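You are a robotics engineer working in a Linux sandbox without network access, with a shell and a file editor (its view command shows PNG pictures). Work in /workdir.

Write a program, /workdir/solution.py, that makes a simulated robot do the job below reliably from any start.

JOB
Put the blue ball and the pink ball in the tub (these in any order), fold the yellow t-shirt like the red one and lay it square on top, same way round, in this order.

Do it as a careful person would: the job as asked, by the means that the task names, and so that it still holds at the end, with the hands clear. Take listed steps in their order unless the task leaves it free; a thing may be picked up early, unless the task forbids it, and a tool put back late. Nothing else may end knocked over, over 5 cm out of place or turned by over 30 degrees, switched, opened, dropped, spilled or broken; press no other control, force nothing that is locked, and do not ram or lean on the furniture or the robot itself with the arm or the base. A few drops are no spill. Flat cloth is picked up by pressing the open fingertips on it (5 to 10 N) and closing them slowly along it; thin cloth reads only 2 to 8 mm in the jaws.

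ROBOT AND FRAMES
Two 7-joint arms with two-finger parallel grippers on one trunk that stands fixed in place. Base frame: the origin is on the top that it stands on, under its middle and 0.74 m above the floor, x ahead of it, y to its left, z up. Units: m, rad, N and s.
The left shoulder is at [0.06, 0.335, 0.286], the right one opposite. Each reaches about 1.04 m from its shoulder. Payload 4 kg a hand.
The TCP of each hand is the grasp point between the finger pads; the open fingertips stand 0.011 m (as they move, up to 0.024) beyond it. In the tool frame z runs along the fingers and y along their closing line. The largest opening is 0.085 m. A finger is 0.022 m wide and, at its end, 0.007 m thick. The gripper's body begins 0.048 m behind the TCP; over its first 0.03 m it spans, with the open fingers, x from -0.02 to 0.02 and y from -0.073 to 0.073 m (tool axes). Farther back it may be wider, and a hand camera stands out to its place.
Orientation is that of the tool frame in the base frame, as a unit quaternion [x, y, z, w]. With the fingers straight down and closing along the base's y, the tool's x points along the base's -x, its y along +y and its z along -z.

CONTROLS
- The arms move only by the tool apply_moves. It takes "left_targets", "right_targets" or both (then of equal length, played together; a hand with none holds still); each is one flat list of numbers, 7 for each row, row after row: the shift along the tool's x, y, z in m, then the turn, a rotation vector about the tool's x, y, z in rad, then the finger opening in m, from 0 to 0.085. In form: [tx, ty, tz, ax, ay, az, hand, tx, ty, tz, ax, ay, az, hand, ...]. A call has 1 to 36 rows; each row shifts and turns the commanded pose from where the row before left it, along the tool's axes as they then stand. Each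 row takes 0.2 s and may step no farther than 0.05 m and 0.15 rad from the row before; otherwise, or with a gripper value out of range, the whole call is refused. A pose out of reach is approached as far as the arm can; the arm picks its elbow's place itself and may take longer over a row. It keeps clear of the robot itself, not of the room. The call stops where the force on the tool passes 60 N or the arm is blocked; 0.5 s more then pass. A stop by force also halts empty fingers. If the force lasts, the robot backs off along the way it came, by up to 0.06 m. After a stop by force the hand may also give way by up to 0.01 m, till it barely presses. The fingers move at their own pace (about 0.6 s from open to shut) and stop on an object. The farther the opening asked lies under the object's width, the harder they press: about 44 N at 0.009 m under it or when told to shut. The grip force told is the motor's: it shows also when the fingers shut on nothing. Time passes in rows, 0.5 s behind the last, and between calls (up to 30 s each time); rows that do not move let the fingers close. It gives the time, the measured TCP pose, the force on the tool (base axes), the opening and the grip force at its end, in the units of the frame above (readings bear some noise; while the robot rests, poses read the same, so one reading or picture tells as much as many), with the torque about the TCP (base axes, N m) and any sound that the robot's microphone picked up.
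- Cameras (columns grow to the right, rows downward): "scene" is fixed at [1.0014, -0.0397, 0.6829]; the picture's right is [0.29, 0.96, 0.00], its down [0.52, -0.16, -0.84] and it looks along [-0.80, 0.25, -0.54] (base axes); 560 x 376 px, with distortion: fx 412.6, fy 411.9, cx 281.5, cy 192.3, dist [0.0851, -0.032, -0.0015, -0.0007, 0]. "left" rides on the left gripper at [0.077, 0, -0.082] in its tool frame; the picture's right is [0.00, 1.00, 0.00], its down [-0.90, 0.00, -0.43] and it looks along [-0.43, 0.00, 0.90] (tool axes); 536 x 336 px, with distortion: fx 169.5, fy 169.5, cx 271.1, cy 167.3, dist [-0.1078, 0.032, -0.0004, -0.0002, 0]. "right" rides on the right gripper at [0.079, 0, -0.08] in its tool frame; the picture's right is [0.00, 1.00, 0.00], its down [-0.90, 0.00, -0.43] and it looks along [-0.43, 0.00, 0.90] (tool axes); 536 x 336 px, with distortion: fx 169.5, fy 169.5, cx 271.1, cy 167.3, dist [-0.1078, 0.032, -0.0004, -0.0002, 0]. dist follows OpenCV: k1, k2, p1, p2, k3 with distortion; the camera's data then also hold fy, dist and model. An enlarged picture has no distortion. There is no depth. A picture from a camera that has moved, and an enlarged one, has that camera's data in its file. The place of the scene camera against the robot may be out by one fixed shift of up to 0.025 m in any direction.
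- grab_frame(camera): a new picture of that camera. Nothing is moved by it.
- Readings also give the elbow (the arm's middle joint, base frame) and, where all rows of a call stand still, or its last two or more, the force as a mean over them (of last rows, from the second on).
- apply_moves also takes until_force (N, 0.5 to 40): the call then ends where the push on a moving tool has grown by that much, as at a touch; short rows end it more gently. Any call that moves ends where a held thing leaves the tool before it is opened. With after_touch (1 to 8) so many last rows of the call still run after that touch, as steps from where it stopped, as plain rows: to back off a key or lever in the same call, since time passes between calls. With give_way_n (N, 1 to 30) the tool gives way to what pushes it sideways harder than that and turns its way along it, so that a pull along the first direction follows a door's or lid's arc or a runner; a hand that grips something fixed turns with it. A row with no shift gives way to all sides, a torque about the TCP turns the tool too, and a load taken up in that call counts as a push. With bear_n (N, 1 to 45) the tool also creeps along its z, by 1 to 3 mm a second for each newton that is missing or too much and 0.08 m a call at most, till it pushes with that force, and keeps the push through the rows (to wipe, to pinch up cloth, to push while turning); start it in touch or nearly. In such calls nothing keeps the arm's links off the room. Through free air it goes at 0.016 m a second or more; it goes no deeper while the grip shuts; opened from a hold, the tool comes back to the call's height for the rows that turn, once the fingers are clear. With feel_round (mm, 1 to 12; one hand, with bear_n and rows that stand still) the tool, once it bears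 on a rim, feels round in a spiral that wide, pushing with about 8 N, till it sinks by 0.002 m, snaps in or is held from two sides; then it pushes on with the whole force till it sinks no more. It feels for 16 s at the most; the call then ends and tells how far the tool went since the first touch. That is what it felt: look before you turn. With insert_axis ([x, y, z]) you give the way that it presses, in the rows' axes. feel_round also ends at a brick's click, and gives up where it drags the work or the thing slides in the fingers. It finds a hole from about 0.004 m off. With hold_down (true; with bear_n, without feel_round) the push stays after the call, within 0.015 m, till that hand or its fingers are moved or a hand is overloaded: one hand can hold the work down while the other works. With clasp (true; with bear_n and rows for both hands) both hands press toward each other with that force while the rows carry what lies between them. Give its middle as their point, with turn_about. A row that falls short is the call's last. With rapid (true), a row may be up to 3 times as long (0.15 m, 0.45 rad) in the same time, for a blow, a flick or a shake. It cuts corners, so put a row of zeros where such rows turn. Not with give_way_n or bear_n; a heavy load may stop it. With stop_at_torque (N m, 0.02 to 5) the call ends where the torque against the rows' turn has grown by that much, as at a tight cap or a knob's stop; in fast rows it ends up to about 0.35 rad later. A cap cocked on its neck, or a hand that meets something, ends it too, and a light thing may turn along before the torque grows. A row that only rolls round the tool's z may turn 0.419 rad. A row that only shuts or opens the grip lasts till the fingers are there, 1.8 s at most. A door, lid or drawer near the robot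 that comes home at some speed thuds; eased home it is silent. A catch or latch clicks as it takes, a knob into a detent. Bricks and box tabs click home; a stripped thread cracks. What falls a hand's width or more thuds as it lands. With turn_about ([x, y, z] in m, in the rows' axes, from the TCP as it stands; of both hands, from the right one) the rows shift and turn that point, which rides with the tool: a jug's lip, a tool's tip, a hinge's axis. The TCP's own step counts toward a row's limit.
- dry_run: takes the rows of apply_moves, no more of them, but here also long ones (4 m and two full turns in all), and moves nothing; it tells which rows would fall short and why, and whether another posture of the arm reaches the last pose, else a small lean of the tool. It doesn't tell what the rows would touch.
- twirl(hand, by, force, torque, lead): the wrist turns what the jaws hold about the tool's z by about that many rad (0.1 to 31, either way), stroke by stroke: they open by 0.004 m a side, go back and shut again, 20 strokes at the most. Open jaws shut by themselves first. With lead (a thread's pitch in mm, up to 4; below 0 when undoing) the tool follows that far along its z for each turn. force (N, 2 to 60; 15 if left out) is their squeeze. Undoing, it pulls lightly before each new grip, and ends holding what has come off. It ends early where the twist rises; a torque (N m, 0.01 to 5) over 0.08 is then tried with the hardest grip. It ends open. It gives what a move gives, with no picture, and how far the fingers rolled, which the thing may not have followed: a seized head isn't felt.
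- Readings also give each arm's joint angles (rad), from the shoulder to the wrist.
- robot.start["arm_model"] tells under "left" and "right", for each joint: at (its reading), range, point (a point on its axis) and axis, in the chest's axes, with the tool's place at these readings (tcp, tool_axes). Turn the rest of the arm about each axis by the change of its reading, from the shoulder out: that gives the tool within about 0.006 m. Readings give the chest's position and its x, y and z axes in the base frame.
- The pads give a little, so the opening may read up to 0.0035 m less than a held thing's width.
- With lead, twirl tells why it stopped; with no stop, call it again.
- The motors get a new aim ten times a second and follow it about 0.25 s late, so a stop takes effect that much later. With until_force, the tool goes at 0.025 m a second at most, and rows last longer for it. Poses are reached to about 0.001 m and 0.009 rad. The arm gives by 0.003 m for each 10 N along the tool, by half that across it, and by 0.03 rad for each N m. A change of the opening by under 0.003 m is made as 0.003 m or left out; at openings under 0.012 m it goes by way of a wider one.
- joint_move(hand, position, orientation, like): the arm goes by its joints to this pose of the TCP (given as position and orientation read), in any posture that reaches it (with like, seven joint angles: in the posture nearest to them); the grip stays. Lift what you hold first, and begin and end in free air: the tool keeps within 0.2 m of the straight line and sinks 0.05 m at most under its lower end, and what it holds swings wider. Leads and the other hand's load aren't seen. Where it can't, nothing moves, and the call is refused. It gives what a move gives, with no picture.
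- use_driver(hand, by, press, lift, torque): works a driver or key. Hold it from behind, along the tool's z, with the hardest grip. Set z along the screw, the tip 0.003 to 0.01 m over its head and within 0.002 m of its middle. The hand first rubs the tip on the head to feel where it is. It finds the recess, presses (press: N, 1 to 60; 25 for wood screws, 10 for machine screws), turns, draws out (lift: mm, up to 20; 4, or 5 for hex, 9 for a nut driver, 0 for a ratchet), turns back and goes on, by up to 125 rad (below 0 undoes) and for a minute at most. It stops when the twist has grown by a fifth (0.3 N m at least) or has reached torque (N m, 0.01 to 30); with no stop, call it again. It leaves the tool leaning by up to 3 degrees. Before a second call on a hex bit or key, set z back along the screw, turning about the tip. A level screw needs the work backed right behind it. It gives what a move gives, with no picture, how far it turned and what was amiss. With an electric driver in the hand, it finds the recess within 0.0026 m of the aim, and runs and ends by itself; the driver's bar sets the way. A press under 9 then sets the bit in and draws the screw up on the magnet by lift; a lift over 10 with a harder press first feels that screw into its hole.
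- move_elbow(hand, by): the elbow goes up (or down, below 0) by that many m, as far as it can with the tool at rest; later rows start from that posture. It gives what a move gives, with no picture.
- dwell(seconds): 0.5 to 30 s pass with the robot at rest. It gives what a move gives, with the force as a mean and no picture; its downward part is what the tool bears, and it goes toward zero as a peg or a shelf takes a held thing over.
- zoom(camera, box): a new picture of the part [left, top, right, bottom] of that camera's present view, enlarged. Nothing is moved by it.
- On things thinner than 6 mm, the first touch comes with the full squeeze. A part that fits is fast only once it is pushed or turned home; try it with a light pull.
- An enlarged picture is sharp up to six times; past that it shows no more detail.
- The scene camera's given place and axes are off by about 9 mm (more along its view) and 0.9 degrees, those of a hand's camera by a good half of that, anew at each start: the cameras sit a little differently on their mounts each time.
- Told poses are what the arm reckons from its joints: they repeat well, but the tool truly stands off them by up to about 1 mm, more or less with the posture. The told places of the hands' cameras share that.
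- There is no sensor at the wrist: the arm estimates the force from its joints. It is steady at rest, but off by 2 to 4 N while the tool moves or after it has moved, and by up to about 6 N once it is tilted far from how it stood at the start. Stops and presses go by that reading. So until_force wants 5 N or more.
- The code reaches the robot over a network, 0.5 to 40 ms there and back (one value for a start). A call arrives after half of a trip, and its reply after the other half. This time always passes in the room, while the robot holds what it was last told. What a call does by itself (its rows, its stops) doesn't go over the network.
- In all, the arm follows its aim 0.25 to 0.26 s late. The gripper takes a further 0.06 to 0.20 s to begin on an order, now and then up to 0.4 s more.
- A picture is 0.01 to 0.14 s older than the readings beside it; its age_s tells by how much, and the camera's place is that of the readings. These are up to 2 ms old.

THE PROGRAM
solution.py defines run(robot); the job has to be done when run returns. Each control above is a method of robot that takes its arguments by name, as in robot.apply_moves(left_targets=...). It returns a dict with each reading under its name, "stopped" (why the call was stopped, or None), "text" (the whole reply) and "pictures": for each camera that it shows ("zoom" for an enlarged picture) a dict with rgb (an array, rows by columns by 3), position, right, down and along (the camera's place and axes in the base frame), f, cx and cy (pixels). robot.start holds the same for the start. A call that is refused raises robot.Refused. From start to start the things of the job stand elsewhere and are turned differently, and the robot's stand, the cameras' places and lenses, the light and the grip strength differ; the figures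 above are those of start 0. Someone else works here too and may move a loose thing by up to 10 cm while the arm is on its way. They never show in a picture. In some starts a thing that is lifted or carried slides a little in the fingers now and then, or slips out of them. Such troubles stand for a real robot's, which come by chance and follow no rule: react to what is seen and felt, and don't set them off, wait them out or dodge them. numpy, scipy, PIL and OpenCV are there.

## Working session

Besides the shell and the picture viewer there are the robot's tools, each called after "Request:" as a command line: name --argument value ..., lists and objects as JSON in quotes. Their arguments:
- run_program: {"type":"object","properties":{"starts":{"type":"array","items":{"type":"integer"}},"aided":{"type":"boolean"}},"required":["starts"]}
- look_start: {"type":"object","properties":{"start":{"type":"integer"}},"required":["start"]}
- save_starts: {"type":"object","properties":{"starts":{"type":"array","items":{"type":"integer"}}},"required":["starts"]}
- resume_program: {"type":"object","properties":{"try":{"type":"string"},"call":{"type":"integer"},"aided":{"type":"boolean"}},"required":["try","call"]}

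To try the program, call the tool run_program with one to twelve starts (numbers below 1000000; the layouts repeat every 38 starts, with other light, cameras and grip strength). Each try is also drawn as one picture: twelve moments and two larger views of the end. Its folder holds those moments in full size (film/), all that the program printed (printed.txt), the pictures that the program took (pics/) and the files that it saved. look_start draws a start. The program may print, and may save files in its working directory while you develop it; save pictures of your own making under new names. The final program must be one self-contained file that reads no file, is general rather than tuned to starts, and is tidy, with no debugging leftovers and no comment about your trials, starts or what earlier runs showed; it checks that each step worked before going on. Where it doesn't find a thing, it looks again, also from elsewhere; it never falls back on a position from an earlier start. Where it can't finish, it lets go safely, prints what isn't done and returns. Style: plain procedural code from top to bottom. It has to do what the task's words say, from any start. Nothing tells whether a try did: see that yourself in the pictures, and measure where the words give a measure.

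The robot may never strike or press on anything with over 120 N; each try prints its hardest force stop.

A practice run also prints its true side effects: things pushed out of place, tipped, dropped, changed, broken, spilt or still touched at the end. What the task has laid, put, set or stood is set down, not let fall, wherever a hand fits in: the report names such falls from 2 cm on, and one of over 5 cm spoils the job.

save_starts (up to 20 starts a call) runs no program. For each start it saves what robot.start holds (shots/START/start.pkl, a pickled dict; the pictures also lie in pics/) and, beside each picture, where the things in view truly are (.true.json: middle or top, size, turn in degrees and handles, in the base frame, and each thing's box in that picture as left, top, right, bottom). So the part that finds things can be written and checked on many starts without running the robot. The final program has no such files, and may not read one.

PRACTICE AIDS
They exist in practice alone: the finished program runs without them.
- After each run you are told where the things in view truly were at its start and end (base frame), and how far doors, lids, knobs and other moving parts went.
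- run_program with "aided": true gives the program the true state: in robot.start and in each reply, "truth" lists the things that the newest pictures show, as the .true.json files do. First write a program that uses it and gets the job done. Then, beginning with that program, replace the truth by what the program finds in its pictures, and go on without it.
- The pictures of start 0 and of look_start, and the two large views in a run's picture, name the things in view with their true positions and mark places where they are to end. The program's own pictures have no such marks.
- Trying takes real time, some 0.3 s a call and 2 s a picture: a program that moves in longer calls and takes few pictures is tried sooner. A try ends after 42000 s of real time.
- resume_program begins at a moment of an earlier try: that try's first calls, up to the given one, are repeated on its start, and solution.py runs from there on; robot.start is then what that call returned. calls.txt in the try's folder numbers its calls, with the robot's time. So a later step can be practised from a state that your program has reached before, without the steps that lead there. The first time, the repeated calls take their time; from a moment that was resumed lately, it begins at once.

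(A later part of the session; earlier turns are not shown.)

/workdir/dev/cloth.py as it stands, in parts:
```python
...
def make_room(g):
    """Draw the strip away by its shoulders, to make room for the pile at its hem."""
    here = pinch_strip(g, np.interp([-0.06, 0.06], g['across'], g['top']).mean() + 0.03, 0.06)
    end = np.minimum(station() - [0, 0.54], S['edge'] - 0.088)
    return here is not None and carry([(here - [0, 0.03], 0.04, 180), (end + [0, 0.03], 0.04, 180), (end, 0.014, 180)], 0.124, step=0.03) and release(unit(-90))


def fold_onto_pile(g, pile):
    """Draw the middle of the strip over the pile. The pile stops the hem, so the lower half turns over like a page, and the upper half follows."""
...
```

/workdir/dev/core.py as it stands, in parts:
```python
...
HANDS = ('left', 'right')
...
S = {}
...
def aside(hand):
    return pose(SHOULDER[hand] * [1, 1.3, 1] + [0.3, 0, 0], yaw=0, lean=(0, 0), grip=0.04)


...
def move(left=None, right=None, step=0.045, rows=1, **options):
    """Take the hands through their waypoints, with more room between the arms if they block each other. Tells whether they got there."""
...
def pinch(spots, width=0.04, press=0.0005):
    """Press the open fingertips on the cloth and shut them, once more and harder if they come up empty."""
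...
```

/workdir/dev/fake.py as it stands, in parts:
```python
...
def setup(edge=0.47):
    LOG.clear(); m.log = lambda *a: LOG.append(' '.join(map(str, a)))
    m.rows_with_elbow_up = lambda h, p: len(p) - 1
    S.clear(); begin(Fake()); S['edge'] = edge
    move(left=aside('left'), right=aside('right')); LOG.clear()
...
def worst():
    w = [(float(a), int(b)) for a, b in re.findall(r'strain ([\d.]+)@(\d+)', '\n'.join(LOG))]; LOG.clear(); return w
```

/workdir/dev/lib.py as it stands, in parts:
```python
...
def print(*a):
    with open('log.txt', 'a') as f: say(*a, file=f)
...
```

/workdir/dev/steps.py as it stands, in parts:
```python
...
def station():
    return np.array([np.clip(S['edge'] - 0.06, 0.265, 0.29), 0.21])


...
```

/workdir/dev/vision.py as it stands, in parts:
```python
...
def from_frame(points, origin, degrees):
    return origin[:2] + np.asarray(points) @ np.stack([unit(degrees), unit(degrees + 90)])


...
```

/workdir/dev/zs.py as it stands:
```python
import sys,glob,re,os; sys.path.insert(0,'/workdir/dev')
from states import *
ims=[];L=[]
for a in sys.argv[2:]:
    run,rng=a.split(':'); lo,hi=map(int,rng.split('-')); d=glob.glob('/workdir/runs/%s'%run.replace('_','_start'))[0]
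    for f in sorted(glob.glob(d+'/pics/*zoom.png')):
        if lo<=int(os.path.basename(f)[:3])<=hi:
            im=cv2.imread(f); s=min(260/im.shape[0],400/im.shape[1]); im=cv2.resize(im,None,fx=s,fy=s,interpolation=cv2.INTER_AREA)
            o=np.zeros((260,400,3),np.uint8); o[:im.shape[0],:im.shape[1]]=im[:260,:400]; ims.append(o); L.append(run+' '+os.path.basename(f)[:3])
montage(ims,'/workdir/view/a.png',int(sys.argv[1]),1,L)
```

View /workdir/view/a.png

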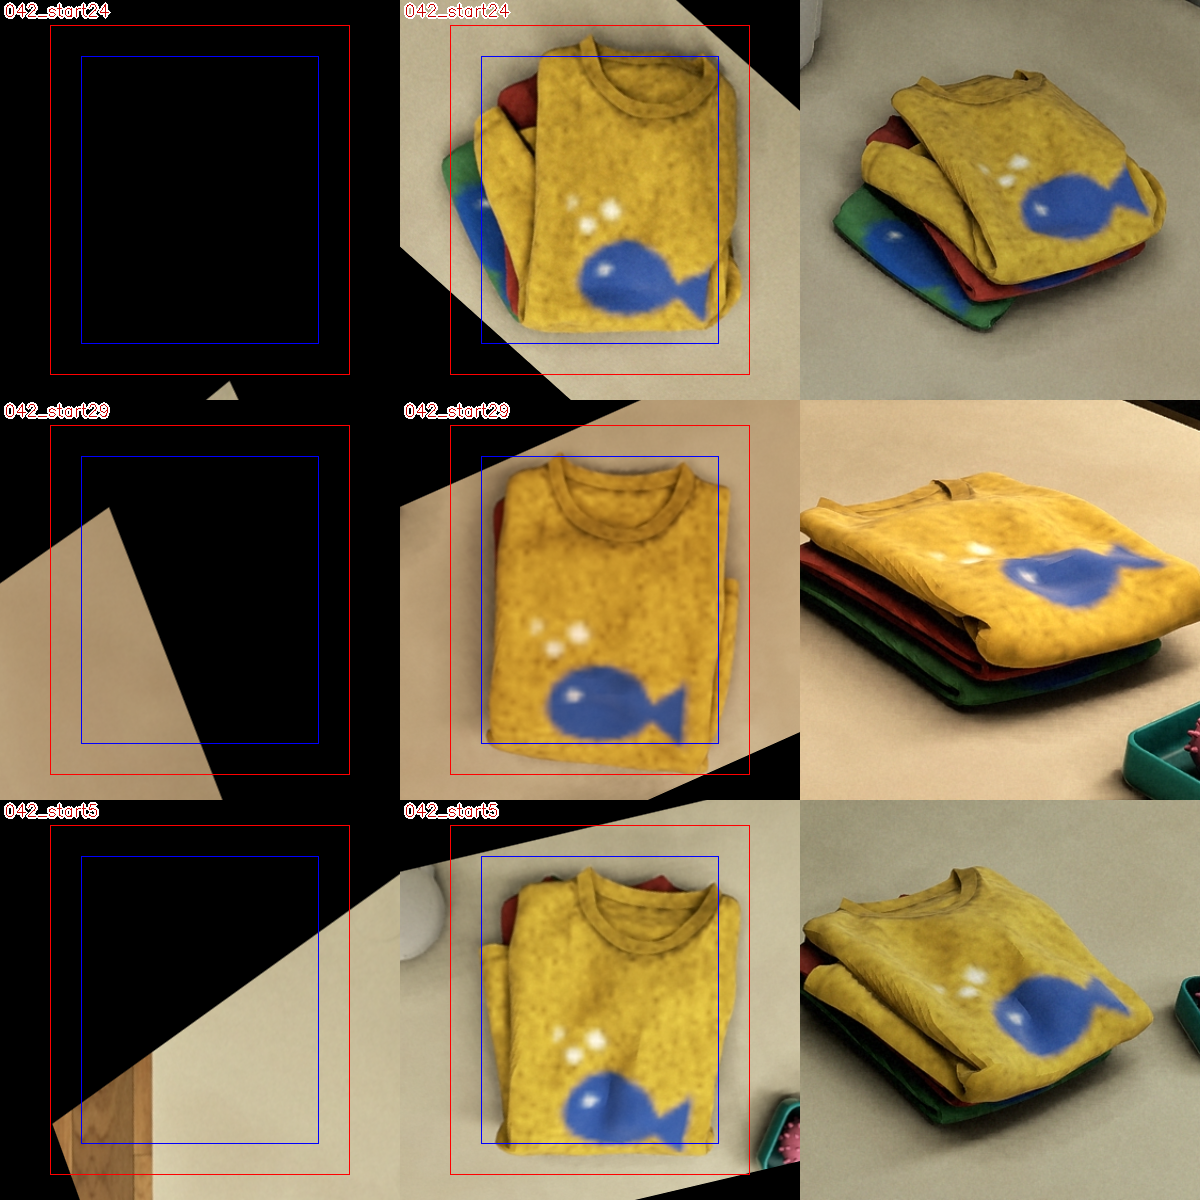

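```bash
cd /workdir; for k in 29 24 5; do echo == $k; awk '/STAGE bring/{p=1} /STAGE page/{p=0} p' runs/042_start$k/log.txt | awk '/STAGE strip/{p=1} p' | grep -v stops| cut -c1-170; done; for k in 24 5; do grep -B9 -A3 'on something outside' runs/042_start$k/log.txt | cut -c1-190 | head -14; done
```

```text
== 29
STAGE strip True 332
[t=337.9 n=22 real 13s strain 0.003@18] 
     L [0.352, -0.142, 0.004] yaw 15 lean [-24.0, -6.0] err [-2.0, -3.0, 4.0] w=0.0032 F=[-2.7, 2.8, 9.5] q7=38 elb [-0.04, -0.04, -0.0] j [1.0, 1.0, 0.4]
     R [0.228, -0.142, 0.001] yaw -55 lean [6.0, -8.0] err [3.0, 1.0, 4.0] w=0.004 F=[1.5, 2.3, 9.1] q7=-163 elb [0.03, -0.02, 0.0] j [0.9, 0.6, -0.2]
[t=343.6 n=23 real 119s strain 0.002@18] 
     L [0.357, 0.299, 0.062] yaw 15 lean [-6.0, -9.0] err [-2.0, -0.0, -4.0] w=0.0032 F=[-5.3, -0.1, 2.2] q7=-26 elb [0.01, -0.08, -0.01] j [0.4, 0.5, 0.6]
     R [0.229, 0.299, 0.062] yaw -55 lean [-4.0, 8.0] err [2.0, 0.0, 1.0] w=0.004 F=[2.5, -1.4, -1.6] q7=-141 elb [0.08, -0.02, -0.02] j [1.0, 1.0, -0.5]
[t=346.8 n=6 real 36s strain 0.000@30] 
     L [0.357, 0.334, 0.152] yaw 15 lean [-5.0, -10.0] err [-1.0, -0.0, -5.0] w=0.0253 F=[-3.4, -0.5, -1.4] q7=-18 elb [0.02, -0.06, -0.01] j [0.4, 0.3, 0.7]
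     R [0.229, 0.334, 0.152] yaw -55 lean [-4.0, 13.0] err [1.0, 0.0, -1.0] w=0.0253 F=[-1.0, 0.8, -1.3] q7=-140 elb [0.08, -0.02, -0.02] j [1.0, 0.9, -0.6]
== 24
STAGE strip True 404
[t=409.4 n=20 real 15s strain 0.000@36] 
     L [0.382, -0.11, 0.002] yaw 2 lean [-15.0, -0.0] err [3.0, -1.0, 4.0] w=0.0036 F=[-1.2, 4.4, 12.6] q7=38 elb [-0.01, -0.01, 0.0] j [0.9, 1.0, 0.1]
     R [0.262, -0.081, 0.003] yaw -68 lean [-7.0, 19.0] err [3.0, 0.0, 4.0] w=0.0025 F=[3.2, 0.8, 12.6] q7=-100 elb [0.06, -0.1, -0.02] j [0.1, 0.7, -0.6]
[t=415.5 n=25 real 76s strain 0.000@18] 
     L [0.358, 0.292, 0.062] yaw 11 lean [-7.0, -3.0] err [0.0, 0.0, -2.0] w=0.0032 F=[-1.3, 1.5, 0.9] q7=-3 elb [-0.0, -0.04, -0.0] j [0.3, 0.5, 0.3]
     R [0.23, 0.301, 0.062] yaw -59 lean [-2.0, 11.0] err [1.0, 1.0, 1.0] w=0.0025 F=[3.2, 1.5, 0.0] q7=-135 elb [0.04, -0.01, 0.0] j [1.2, 0.9, -0.2]
[t=418.3 n=6 real 23s strain 0.000@36] 
     L [0.36, 0.327, 0.152] yaw 11 lean [-6.0, -5.0] err [-0.0, 0.0, -2.0] w=0.0253 F=[-0.2, 0.5, -0.3] q7=-4 elb [0.0, -0.03, -0.0] j [0.2, 0.3, 0.3]
     R [0.233, 0.336, 0.152] yaw -59 lean [-2.0, 16.0] err [0.0, 0.0, -1.0] w=0.0253 F=[1.2, -0.5, 1.6] q7=-134 elb [0.03, -0.01, -0.0] j [1.2, 0.8, -0.2]
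== 5
STAGE strip True 316
[t=321.9 n=22 real 13s strain 0.000@36] 
     L [0.356, -0.15, 0.004] yaw 29 lean [-26.0, -15.0] err [0.0, -1.0, 4.0] w=0.0028 F=[-1.8, 2.8, 8.1] q7=37 elb [-0.07, -0.08, -0.03] j [1.0, 1.1, 0.7]
     R [0.232, -0.148, 0.003] yaw -41 lean [-15.0, 13.0] err [2.0, 1.0, 4.0] w=0.0041 F=[0.7, 1.2, 15.6] q7=-36 elb [0.02, -0.05, -0.0] j [0.2, 0.6, -0.3]
   ELBOW left 0.12 0.16 -> [0.05 0.09] 2.0 s [1.  1.1 0.7]
[t=329.2 n=24 real 98s strain 0.000@36] 
     L [0.366, 0.321, 0.062] yaw 30 lean [-11.0, -11.0] err [-1.0, 0.0, -1.0] w=0.0028 F=[-2.7, -0.1, -0.5] q7=-10 elb [0.02, -0.09, -0.01] j [0.3, 0.6, 0.6]
     R [0.238, 0.321, 0.062] yaw -40 lean [-1.0, 14.0] err [2.0, 1.0, -0.0] w=0.0032 F=[3.4, 1.8, 0.5] q7=-101 elb [-0.02, 0.01, 0.0] j [1.3, 0.9, 0.2]
[t=331.4 n=6 real 23s strain 0.000@36] 
     L [0.366, 0.356, 0.152] yaw 30 lean [-9.0, -12.0] err [-0.0, 0.0, -0.0] w=0.0248 F=[-1.5, 1.3, -0.3] q7=-6 elb [0.02, -0.07, -0.01] j [0.2, 0.4, 0.7]
     R [0.238, 0.356, 0.152] yaw -40 lean [-4.0, 18.0] err [0.0, 1.0, -0.0] w=0.0252 F=[-0.5, -0.2, 0.0] q7=-102 elb [-0.01, 0.01, 0.0] j [1.3, 0.9, 0.1]
   ELBOW left 0.1 0.15 -> [0.1  0.15] 1.3 s [ 0.8 -0.5  0.3]
[t=237.8 n=4 real 4s strain 0.000@9] 
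     L [0.197, 0.328, 0.295] yaw 24 lean [-7.0, -1.0] err [-0.0, -0.0, -0.0] w=0.0597 F=[-0.8, 0.0, 0.4] q7=48 elb [0.03, 0.14, -0.02] j [0.9, -0.4, 0.5]
     R [0.311, -0.271, 0.194] yaw -10 lean [-1.0, 3.0] err [-0.0, -0.0, 0.0] w=0.0435 F=[2.2, -1.0, -0.1] q7=-19 elb [-0.0, -0.0, 0.0] j [0.1, 0.0, -0.1]
   JOINT left [-0.04, -0.31, 0.0, 2.08, -0.02, 1.5, -0.38] [-0.035, -0.314, 0.002, 2.079, -0.016, 1.504, -0.375] None
   ELBOW left 0.14 0.15 -> [0.   0.03] 3.1 s [ 0.9 -0.4  0.5]
[t=243.8 n=8 real 3s strain 0.000@0] 
     L [0.36, 0.436, 0.286] yaw 0 lean [0.0, 0.0] err [-0.0, -1.0, -0.0] w=0.0401 F=[-1.3, 0.4, -1.0] q7=-20 elb [0.0, -0.0, -0.0] j [-0.1, 0.0, 0.3]
     R [0.217, -0.05, 0.366] yaw 0 lean [8.0, 0.0] err [-0.0, -1.0, 1.0] w=0.0851 F=[0.5, 0.3, 0.5] q7=-66 elb [-0.01, -0.0, -0.0] j [0.4, -0.0, -0.7]
[t=247.8 n=15 real 3s strain 0.000@0] stopped in row 15 (right hand): the arm was blocked (forearm on something outside); the commanded pose is now the measured one
     R [0.267, -0.6, 0.366] yaw 0 lean [8.0, 0.0] err [-7.0, 76.0, 6.0] w=0.0844 F=[0.5, 11.0, 6.0] q7=34 elb [-0.1, -0.04, -0.02] j [0.3, -0.3, 0.9]
    ['the right forearm leant on something, up to 20 N', 'stops so far: 1', 'stopped in row 15 (right hand): the arm was blocked (forearm on something outside); the commanded pose is now the
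   SHORT
[t=250.2 n=8 real 3s strain 0.000@0] 
PILE [0.298, 0.244, 90.0, 0.226, 0.202, 0.06]
RED [0.299, 0.229, 0.031] 180.0
[t=346.4 n=36 real 33s strain 0.019@18] 
     L [0.435, 0.23, 0.007] yaw 20 lean [-24.0, -4.0] err [0.0, 0.0, -0.0] w=0.0 F=[2.3, 1.8, -0.7] q7=10 elb [-0.01, -0.06, -0.01] j [0.4, 0.9, 0.3]
     R [0.161, 0.258, 0.007] yaw 20 lean [-0.0, 24.0] err [-2.0, 0.0, 1.0] w=0.0 F=[-2.0, 0.1, 2.4] q7=59 elb [0.14, -0.03, -0.04] j [0.9, 0.9, -0.7]
   ELBOW right 0.14 0.16 -> [0.04 0.03] 3.3 s [ 0.9  0.9 -0.7]
[t=351.6 n=7 real 47s strain 0.013@18] 
     L [0.501, 0.214, 0.126] yaw 10 lean [-24.0, -2.0] err [-0.0, 0.0, 0.0] w=0.0 F=[-0.1, -0.2, -1.8] q7=10 elb [-0.01, -0.05, -0.0] j [0.3, 0.8, 0.3]
     R [0.148, 0.226, 0.126] yaw 10 lean [-0.0, 24.0] err [-1.0, -0.0, -1.0] w=0.0 F=[-1.2, 0.9, 0.0] q7=86 elb [0.08, -0.01, -0.01] j [1.0, 0.6, -0.5]
[t=356.4 n=18 real 3s strain 0.000@0] stopped in row 18 (right hand): the arm was blocked (upper arm on something outside); the commanded pose is now the measured one
     L [0.235, 0.244, 0.366] yaw 0 lean [8.0, 0.0] err [5.0, 0.0, -5.0] w=0.0853 F=[-0.4, -0.9, -0.4] q7=37 elb [0.01, 0.01, -0.0] j [0.7, -0.4, 0.1]
     R [0.36, -0.436, 0.286] yaw 0 lean [0.0, 0.0] err [-4.0, 14.0, -2.0] w=0.0407 F=[-0.2, 1.3, -0.7] q7=151 elb [0.01, -0.24, -0.09] j [-1.4, 0.7, -1.8]
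    ['the right upper arm leant on something, up to 24 N', 'stops so far: 1', 'stopped in row 18 (right hand): the arm was blocked (upper arm on something outside); the commanded pose is now
   SHORT
```

View /workdir/runs/042_start5/film.png

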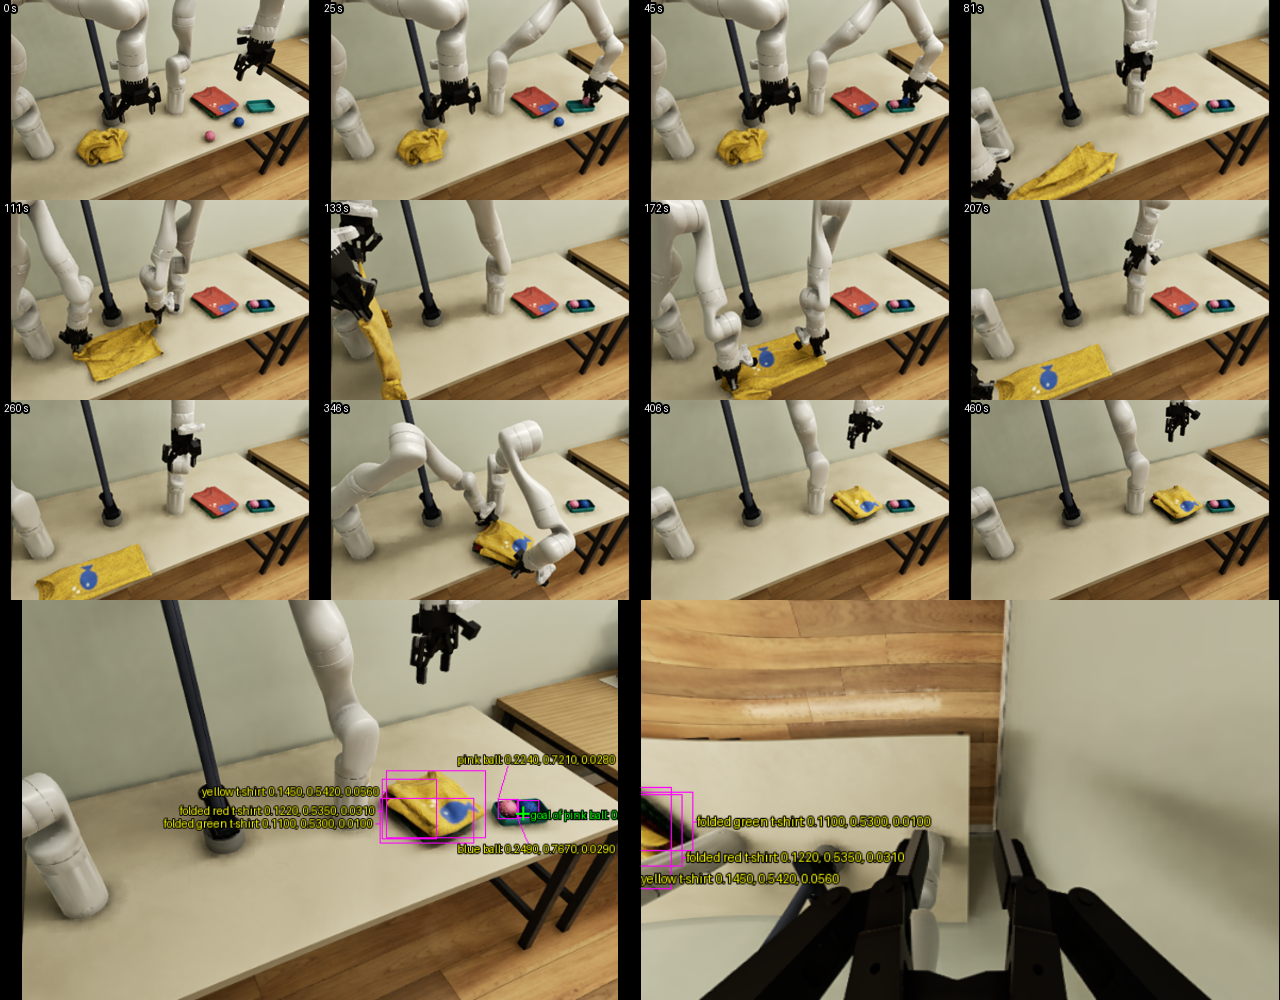

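```bash
cd /workdir; python - <<'E'
import cv2,numpy as np,json,pickle
ims=[cv2.imread(f'/workdir/shots/19/pics/000_{c}.png') for c in ('scene','left','right')]
H=376; out=np.hstack([cv2.copyMakeBorder(i,0,H-i.shape[0],0,0,0) for i in ims]); cv2.imwrite('view/a.png',out)
for c in ('scene','left','right'):
    print(c,[(t['name'],t.get('centre'),t.get('yaw')) for t in json.load(open(f'/workdir/shots/19/pics/000_{c}.true.json'))] if isinstance(json.load(open(f'/workdir/shots/19/pics/000_{c}.true.json')),list) else json.load(open(f'/workdir/shots/19/pics/000_{c}.true.json')))
s=pickle.load(open('/workdir/shots/19/start.pkl','rb')); print(s['left_position'],s['right_position'],s['pictures']['scene']['position'],s['pictures']['scene']['along'])
E
```

```text
scene {'time_s': 0.0, 'things': [{'name': 'blue ball', 'centre': [0.396, -0.626, 0.024], 'size': [0.051, 0.051, 0.048], 'yaw': -19.0, 'tilt': 0, 'foot_top_z': [0.0, 0.048], 'box': [402, 246, 421, 265]}, {'name': 'tub', 'top': [0.54, -0.77, 0.004], 'size': [0.129, 0.068], 'yaw': -20.0}, {'name': 'pink ball', 'centre': [0.356, -0.455, 0.024], 'size': [0.051, 0.051, 0.048], 'yaw': -41.0, 'tilt': 0, 'foot_top_z': [0.0, 0.048], 'box': [338, 241, 357, 259]}, {'name': 'yellow t-shirt', 'centre': [0.097, -0.163, 0.029], 'corners': [[0.032, -0.263, 0.004], [0.189, -0.264, 0.002], [0.194, -0.102, 0.01], [0.047, -0.076, 0.031]], 'top_z': 0.097, 'own_corners': [[0.045, -0.218, 0.002], [0.076, -0.213, 0.001], [0.132, -0.112, 0.001], [0.048, -0.258, 0.002]], 'lies_open': 0.22, 'neck': [0.027, -0.172, 0.036], 'box': [166, 261, 245, 332]}, {'name': 'tub', 'centre': [0.54, -0.77, 0.015], 'size': [0.135, 0.074, 0.03], 'yaw': -20.0, 'tilt': 0, 'foot_top_z': [0.0, 0.03], 'box': [446, 217, 482, 256]}]}
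left {'time_s': 0.0, 'things': [{'name': 'blue ball', 'centre': [0.396, -0.626, 0.024], 'size': [0.051, 0.051, 0.048], 'yaw': -19.0, 'tilt': 0, 'foot_top_z': [0.0, 0.048], 'box': [6, 81, 56, 108]}, {'name': 'tub', 'top': [0.54, -0.77, 0.004], 'size': [0.129, 0.068], 'yaw': -20.0}, {'name': 'pink ball', 'centre': [0.356, -0.455, 0.024], 'size': [0.051, 0.051, 0.048], 'yaw': -41.0, 'tilt': 0, 'foot_top_z': [0.0, 0.048], 'box': [83, 66, 115, 91]}, {'name': 'yellow t-shirt', 'centre': [0.097, -0.163, 0.029], 'corners': [[0.032, -0.263, 0.004], [0.189, -0.264, 0.002], [0.194, -0.102, 0.01], [0.047, -0.076, 0.031]], 'top_z': 0.097, 'own_corners': [[0.045, -0.218, 0.002], [0.076, -0.213, 0.001], [0.132, -0.112, 0.001], [0.048, -0.258, 0.002]], 'lies_open': 0.22, 'neck': [0.027, -0.172, 0.036], 'box': [146, -53, 253, -6]}, {'name': 'tub', 'centre': [0.54, -0.77, 0.015], 'size': [0.135, 0.074, 0.03], 'yaw': -20.0, 'tilt': 0, 'foot_top_z': [0.0, 0.03], 'box': [-28, 122, 49, 175]}]}
right {'time_s': 0.0, 'things': [{'name': 'blue ball', 'centre': [0.396, -0.626, 0.024], 'size': [0.051, 0.051, 0.048], 'yaw': -19.0, 'tilt': 0, 'foot_top_z': [0.0, 0.048], 'box': [325, 199, 345, 219]}, {'name': 'tub', 'top': [0.54, -0.77, 0.004], 'size': [0.129, 0.068], 'yaw': -20.0}, {'name': 'pink ball', 'centre': [0.356, -0.455, 0.024], 'size': [0.051, 0.051, 0.048], 'yaw': -41.0, 'tilt': 0, 'foot_top_z': [0.0, 0.048], 'box': [393, 185, 418, 207]}, {'name': 'yellow t-shirt', 'centre': [0.097, -0.163, 0.029], 'corners': [[0.032, -0.263, 0.004], [0.189, -0.264, 0.002], [0.194, -0.102, 0.01], [0.047, -0.076, 0.031]], 'top_z': 0.097, 'own_corners': [[0.045, -0.218, 0.002], [0.076, -0.213, 0.001], [0.132, -0.112, 0.001], [0.048, -0.258, 0.002]], 'lies_open': 0.22, 'neck': [0.027, -0.172, 0.036], 'box': [513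, 36, 781, 134]}, {'name': 'tub', 'centre': [0.54, -0.77, 0.015], 'size': [0.135, 0.074, 0.03], 'yaw': -20.0, 'tilt': 0, 'foot_top_z': [0.0, 0.03], 'box': [258, 226, 297, 268]}]}
[0.4567, -0.0535, 0.3692] [0.2089, -0.7814, 0.2654] [-0.4378 -0.5419  0.8442] [ 0.7328  0.2643 -0.627 ]
```

View /workdir/view/a.png

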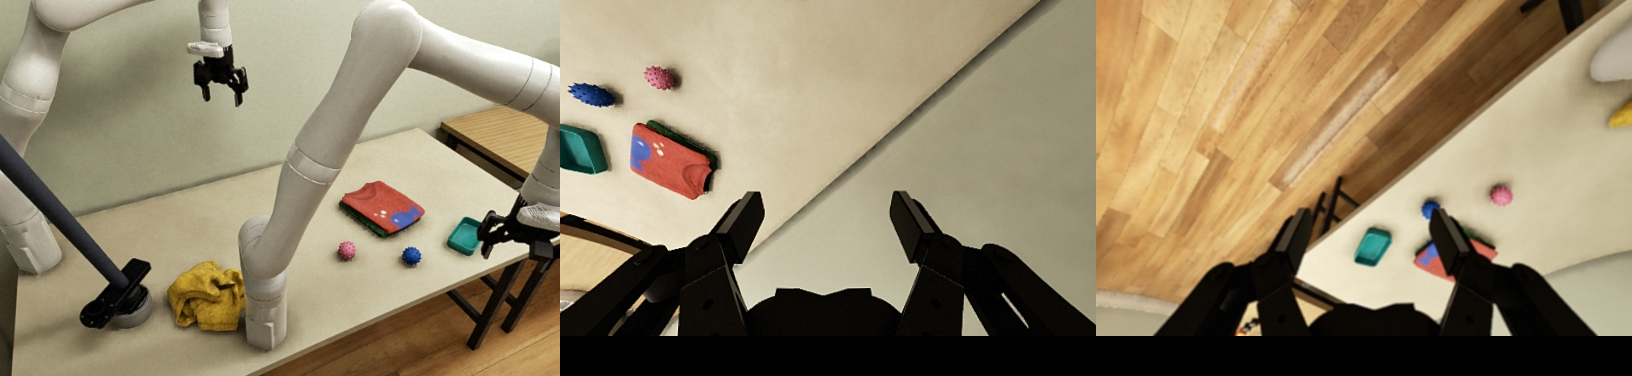

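```bash
cd /workdir/dev; cat > /tmp/p.py <<'E'
import sys,time; sys.path.insert(0,'/workdir/dev')
from fake import *
def G(x,y,h):
    return {'frame':(np.array([x,y]),h),'across':np.linspace(-.09,.09,13),'top':np.full(13,-.185),'hem':np.full(13,.235),'along':np.linspace(-.11,.2,12),'near':np.full(12,.085),'far':np.full(12,-.085)}
def ps(g, at, spread):
    centre=0
    spots = {hand: (from_frame([at, centre + side * spread], *g['frame']), g['frame'][1] - 90 + (-side*S['ny'] if side * spread > 0 else 0)) for hand, side in zip(HANDS, (1, -1))}
    ok=pinch(spots, 0.04, 0.002); S['info']=[np.round(S[h][3:6]).astype(int).tolist() for h in HANDS]
    return from_frame([at, centre], *g['frame'])
m.pinch_strip=ps
for sy in (0.21,0.17):
    for edge,x,h,ph in ((0.47,0.26,90,90),(0.47,0.28,93,85),(0.47,0.25,87,95),(0.32,0.23,90,90)):
        setup(edge); S['ny']=180; st=station(); st[1]=sy; m.station=lambda:st
        make_room(G(x,0.0,h)); a=max(worst()); ya=S['info']
        move(left=aside('left'), right=aside('right')); worst()
        fold_onto_pile(G(min(st[0],edge-0.088),sy-0.38,90),np.r_[st,ph]); b=max(worst())
        print(sy,edge,ph,a,ya,'|',b,S['info'],[np.round(S[h][3:6]).astype(int).tolist() for h in HANDS],flush=True)
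E
OMP_NUM_THREADS=1 python /tmp/p.py; cd ..; python dev/states.py 042_start2 0 99 7 0.0026
```

```text
0.21 0.47 90 (0.0, 37) [[-180, 10, 0], [0, -5, 0]] | (0.002, 17) [[15, -19, -5], [165, -10, 3]] [[15, -8, -9], [165, -13, 14]]
0.21 0.47 85 (0.005, 32) [[-177, 15, 1], [3, 0, 0]] | (0.002, 17) [[15, -19, -5], [165, -10, 3]] [[10, -4, -10], [160, -7, 14]]
0.21 0.47 95 (0.0, 37) [[-183, 5, 0], [-3, -5, 0]] | (0.002, 17) [[15, -19, -5], [165, -10, 3]] [[20, -11, -6], [170, -18, 14]]
0.21 0.32 90 (0.001, 37) [[-180, 5, 0], [0, -5, 0]] | (0.001, 10) [[0, -20, 0], [150, 22, -12]] [[0, -11, -8], [150, -21, 24]]
0.17 0.47 90 (0.0, 37) [[-180, 10, 0], [0, -5, 0]] | (0.0, 30) [[0, -30, 0], [135, 21, -21]] [[0, -2, -7], [135, -3, 12]]
0.17 0.47 85 (0.005, 32) [[-177, 15, 1], [3, 0, 0]] | (0.0, 30) [[0, -30, 0], [135, 21, -21]] [[-5, -3, -7], [130, 1, 13]]
0.17 0.47 95 (0.0, 37) [[-183, 5, 0], [-3, -5, 0]] | (0.0, 22) [[0, -30, 0], [135, 21, -21]] [[5, -4, -7], [140, -10, 12]]
0.17 0.32 90 (0.001, 37) [[-180, 5, 0], [0, -5, 0]] | (0.001, 10) [[0, -25, 0], [135, 21, -21]] [[0, -11, -5], [135, -15, 15]]
```

View /workdir/view/a.png

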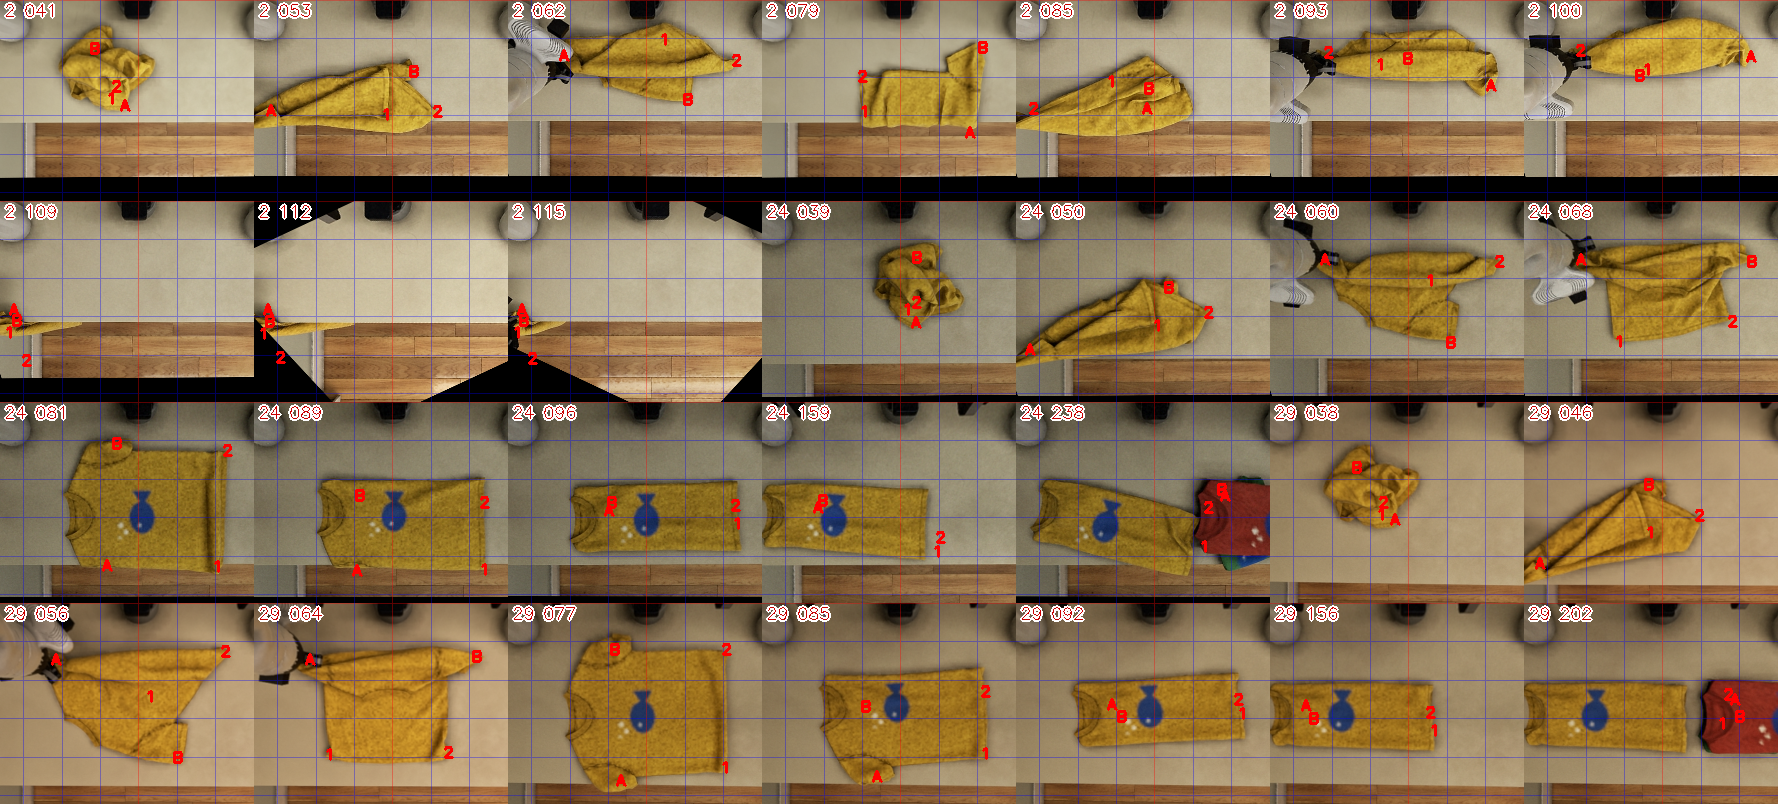

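```bash
cd /workdir; python dev/zs.py 4 042_24:190-400; awk '/STAGE room/{p=1} p' runs/042_start24/log.txt | grep -v stops | awk '/^PILE \[0.291/{p=1} /STAGE bring/{p=0} p' | cut -c1-175 | head -40;  awk '/STAGE page/{p=1} p' runs/042_start24/log.txt | grep -E '^(PILE|RED)|row'| cut -c1-175
```

```text
PILE [0.291, 0.214, 3.366, 0.212, 0.177, 0.042]
RED [0.298, 0.217, 0.031] 92.0
[t=322.1 n=32 real 9s strain 0.020@18] 
     L [0.312, 0.35, 0.007] yaw 55 lean [-21.0, -11.0] err [-0.0, -2.0, -2.0] w=0.0 F=[4.3, 0.3, 4.9] q7=2 elb [0.03, -0.14, -0.04] j [0.3, 0.8, 0.7]
     R [0.27, 0.078, 0.007] yaw 55 lean [-0.0, 24.0] err [-4.0, 10.0, 17.0] w=0.0 F=[-0.3, 1.7, -0.8] q7=-43 elb [0.05, -0.05, 0.0] j [0.7, 0.7, -0.3]
   SHORT
[t=328.8 n=14 real 17s strain 0.009@0] 
     L [0.249, 0.388, 0.126] yaw 97 lean [-16.0, -18.0] err [-1.0, 0.0, -1.0] w=0.0 F=[-0.2, 1.2, -1.3] q7=44 elb [0.05, -0.07, -0.01] j [0.0, 0.4, 0.7]
     R [0.368, 0.028, 0.126] yaw 97 lean [-0.0, 24.0] err [0.0, 0.0, -0.0] w=0.0 F=[1.5, -0.4, -0.7] q7=-80 elb [-0.02, 0.03, -0.0] j [0.8, 0.4, 0.2]
[t=337.3 n=24 real 6s strain 0.000@0] 
     L [0.227, 0.21, 0.366] yaw 0 lean [8.0, 0.0] err [0.0, -0.0, -1.0] w=0.0851 F=[-0.6, 0.6, 0.8] q7=43 elb [-0.0, -0.0, -0.0] j [0.8, -0.3, -0.0]
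     R [0.36, -0.436, 0.286] yaw 0 lean [0.0, 0.0] err [-2.0, 1.0, 3.0] w=0.0401 F=[-0.3, 0.7, -0.1] q7=-113 elb [0.16, 0.2, -0.08] j [0.9, 0.6, 2.0]
PILE [0.258, 0.201, 78.311, 0.211, 0.178, 0.042]
RED [0.264, 0.204, 0.031] 168.0
   JOINT REFUSED it found no way there; nothing moved [-0.34, 0.04, 0.0, 1.81, -0.0, 1.29, 0.34]
   ELBOW right 0.26 0.29 -> [0.16 0.13] 2.7 s [0.9 0.6 2. ]
[t=345.5 n=27 real 23s strain 0.044@0] 
     L [0.217, 0.375, 0.126] yaw 97 lean [-16.0, -18.0] err [-26.0, -53.0, -120.0] w=0.0 F=[-0.4, 1.2, -1.1] q7=40 elb [0.14, 0.03, -0.07] j [-0.3, 0.6, 0.1]
     R [0.335, 0.015, 0.126] yaw 97 lean [-0.0, 24.0] err [-4.0, 71.0, -118.0] w=0.0 F=[-0.5, 0.0, 3.8] q7=-50 elb [-0.05, 0.22, -0.12] j [1.4, 0.9, 0.8]
   SHORT
[t=355.1 n=7 real 79s strain 0.044@0] 
     L [0.217, 0.375, 0.126] yaw 97 lean [-16.0, -18.0] err [-0.0, -0.0, 0.0] w=0.0 F=[-1.1, 0.6, -2.0] q7=145 elb [-0.05, 0.33, -0.25] j [-1.4, 1.2, -1.8]
     R [0.335, 0.015, 0.126] yaw 97 lean [-0.0, 24.0] err [1.0, -1.0, -1.0] w=0.0 F=[1.2, 0.4, -0.9] q7=-72 elb [-0.03, 0.05, -0.0] j [1.0, 0.4, 0.5]
   JOINT left [-0.54, 0.27, 0.0, 2.28, -0.15, 1.0, -1.05] [-0.524, 0.267, 0.023, 2.281, -0.15, 1.002, -1.04] None
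   ELBOW left 0.42 0.43 -> [0.   0.12] 5.5 s [-1.4  1.2 -1.8]
[t=366.2 n=24 real 8s strain 0.000@0] 
     L [0.227, 0.21, 0.366] yaw 0 lean [8.0, 0.0] err [-2.0, 30.0, -43.0] w=0.0699 F=[0.1, 1.0, -1.1] q7=29 elb [-0.07, -0.11, -0.01] j [-0.1, -0.4, -0.3]
     R [0.36, -0.436, 0.286] yaw 0 lean [0.0, 0.0] err [-3.0, 94.0, -35.0] w=0.0336 F=[0.5, 1.2, 1.0] q7=-151 elb [-0.0, 0.01, 0.0] j [1.0, -0.0, 1.1]
   SHORT
   JOINT left [0.49, -0.37, 0.0, 2.01, -0.0, 1.42, -0.8] [0.452, -0.37, -0.019, 2.012, -0.012, 1.422, -0.777] None
   JOINT right [-0.12, 0.02, 0.0, 1.95, -0.08, 1.18, 0.5] [-0.08, 0.019, 0.038, 1.951, -0.073, 1.176, 0.497] None
[t=391.2 n=7 real 15s strain 0.000@0] 
     L [0.227, 0.21, 0.366] yaw 0 lean [8.0, 0.0] err [-0.0, -0.0, 1.0] w=0.0851 F=[0.3, 0.1, -0.9] q7=38 elb [-0.02, -0.02, -0.0] j [0.5, -0.3, -0.1]
     R [0.36, -0.436, 0.286] yaw 0 lean [0.0, 0.0] err [-0.0, -1.0, 1.0] w=0.0409 F=[2.4, 1.5, 0.9] q7=20 elb [-0.0, 0.0, -0.0] j [-0.2, 0.0, 0.2]
PILE [0.256, 0.195, 86.424, 0.211, 0.177, 0.042]
RED [0.263, 0.198, 0.031] 175.0
SLIDE [[0.256, 0.195, 86.424], [0.29, 0.21, 86.424]] -80 [0. 0.] 0.0
[t=394.3 n=11 real 3s strain 0.000@0] 
     L [0.301, 0.2, 0.037] yaw 6 lean [0.0, 0.0] err [-0.0, 0.0, -0.0] w=0.0851 F=[-0.3, -0.5, 1.7] q7=37 elb [0.01, 0.01, -0.0] j [0.5, 0.4, -0.0]
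[t=396.4 n=8 real 8s strain 0.000@0] 
RED [0.295, 0.212, 0.031] 175.0
PILE [0.282, 0.2, 90.0, 0.226, 0.206, 0.06]
RED [0.295, 0.212, 0.031] 175.0
PILE [0.267, 0.161, 10.62, 0.23, 0.209, 0.06]
RED [0.282, 0.163, 0.031] 100.0
PILE [0.219, 0.626, 42.274, 0.227, 0.206, 0.06]
RED [0.233, 0.633, 0.031] 130.0
PILE [0.073, 0.604, 63.435, 0.23, 0.207, 0.06]
RED [0.085, 0.613, 0.031] 152.0
RED [0.085, 0.613, 0.031] 152.0
```

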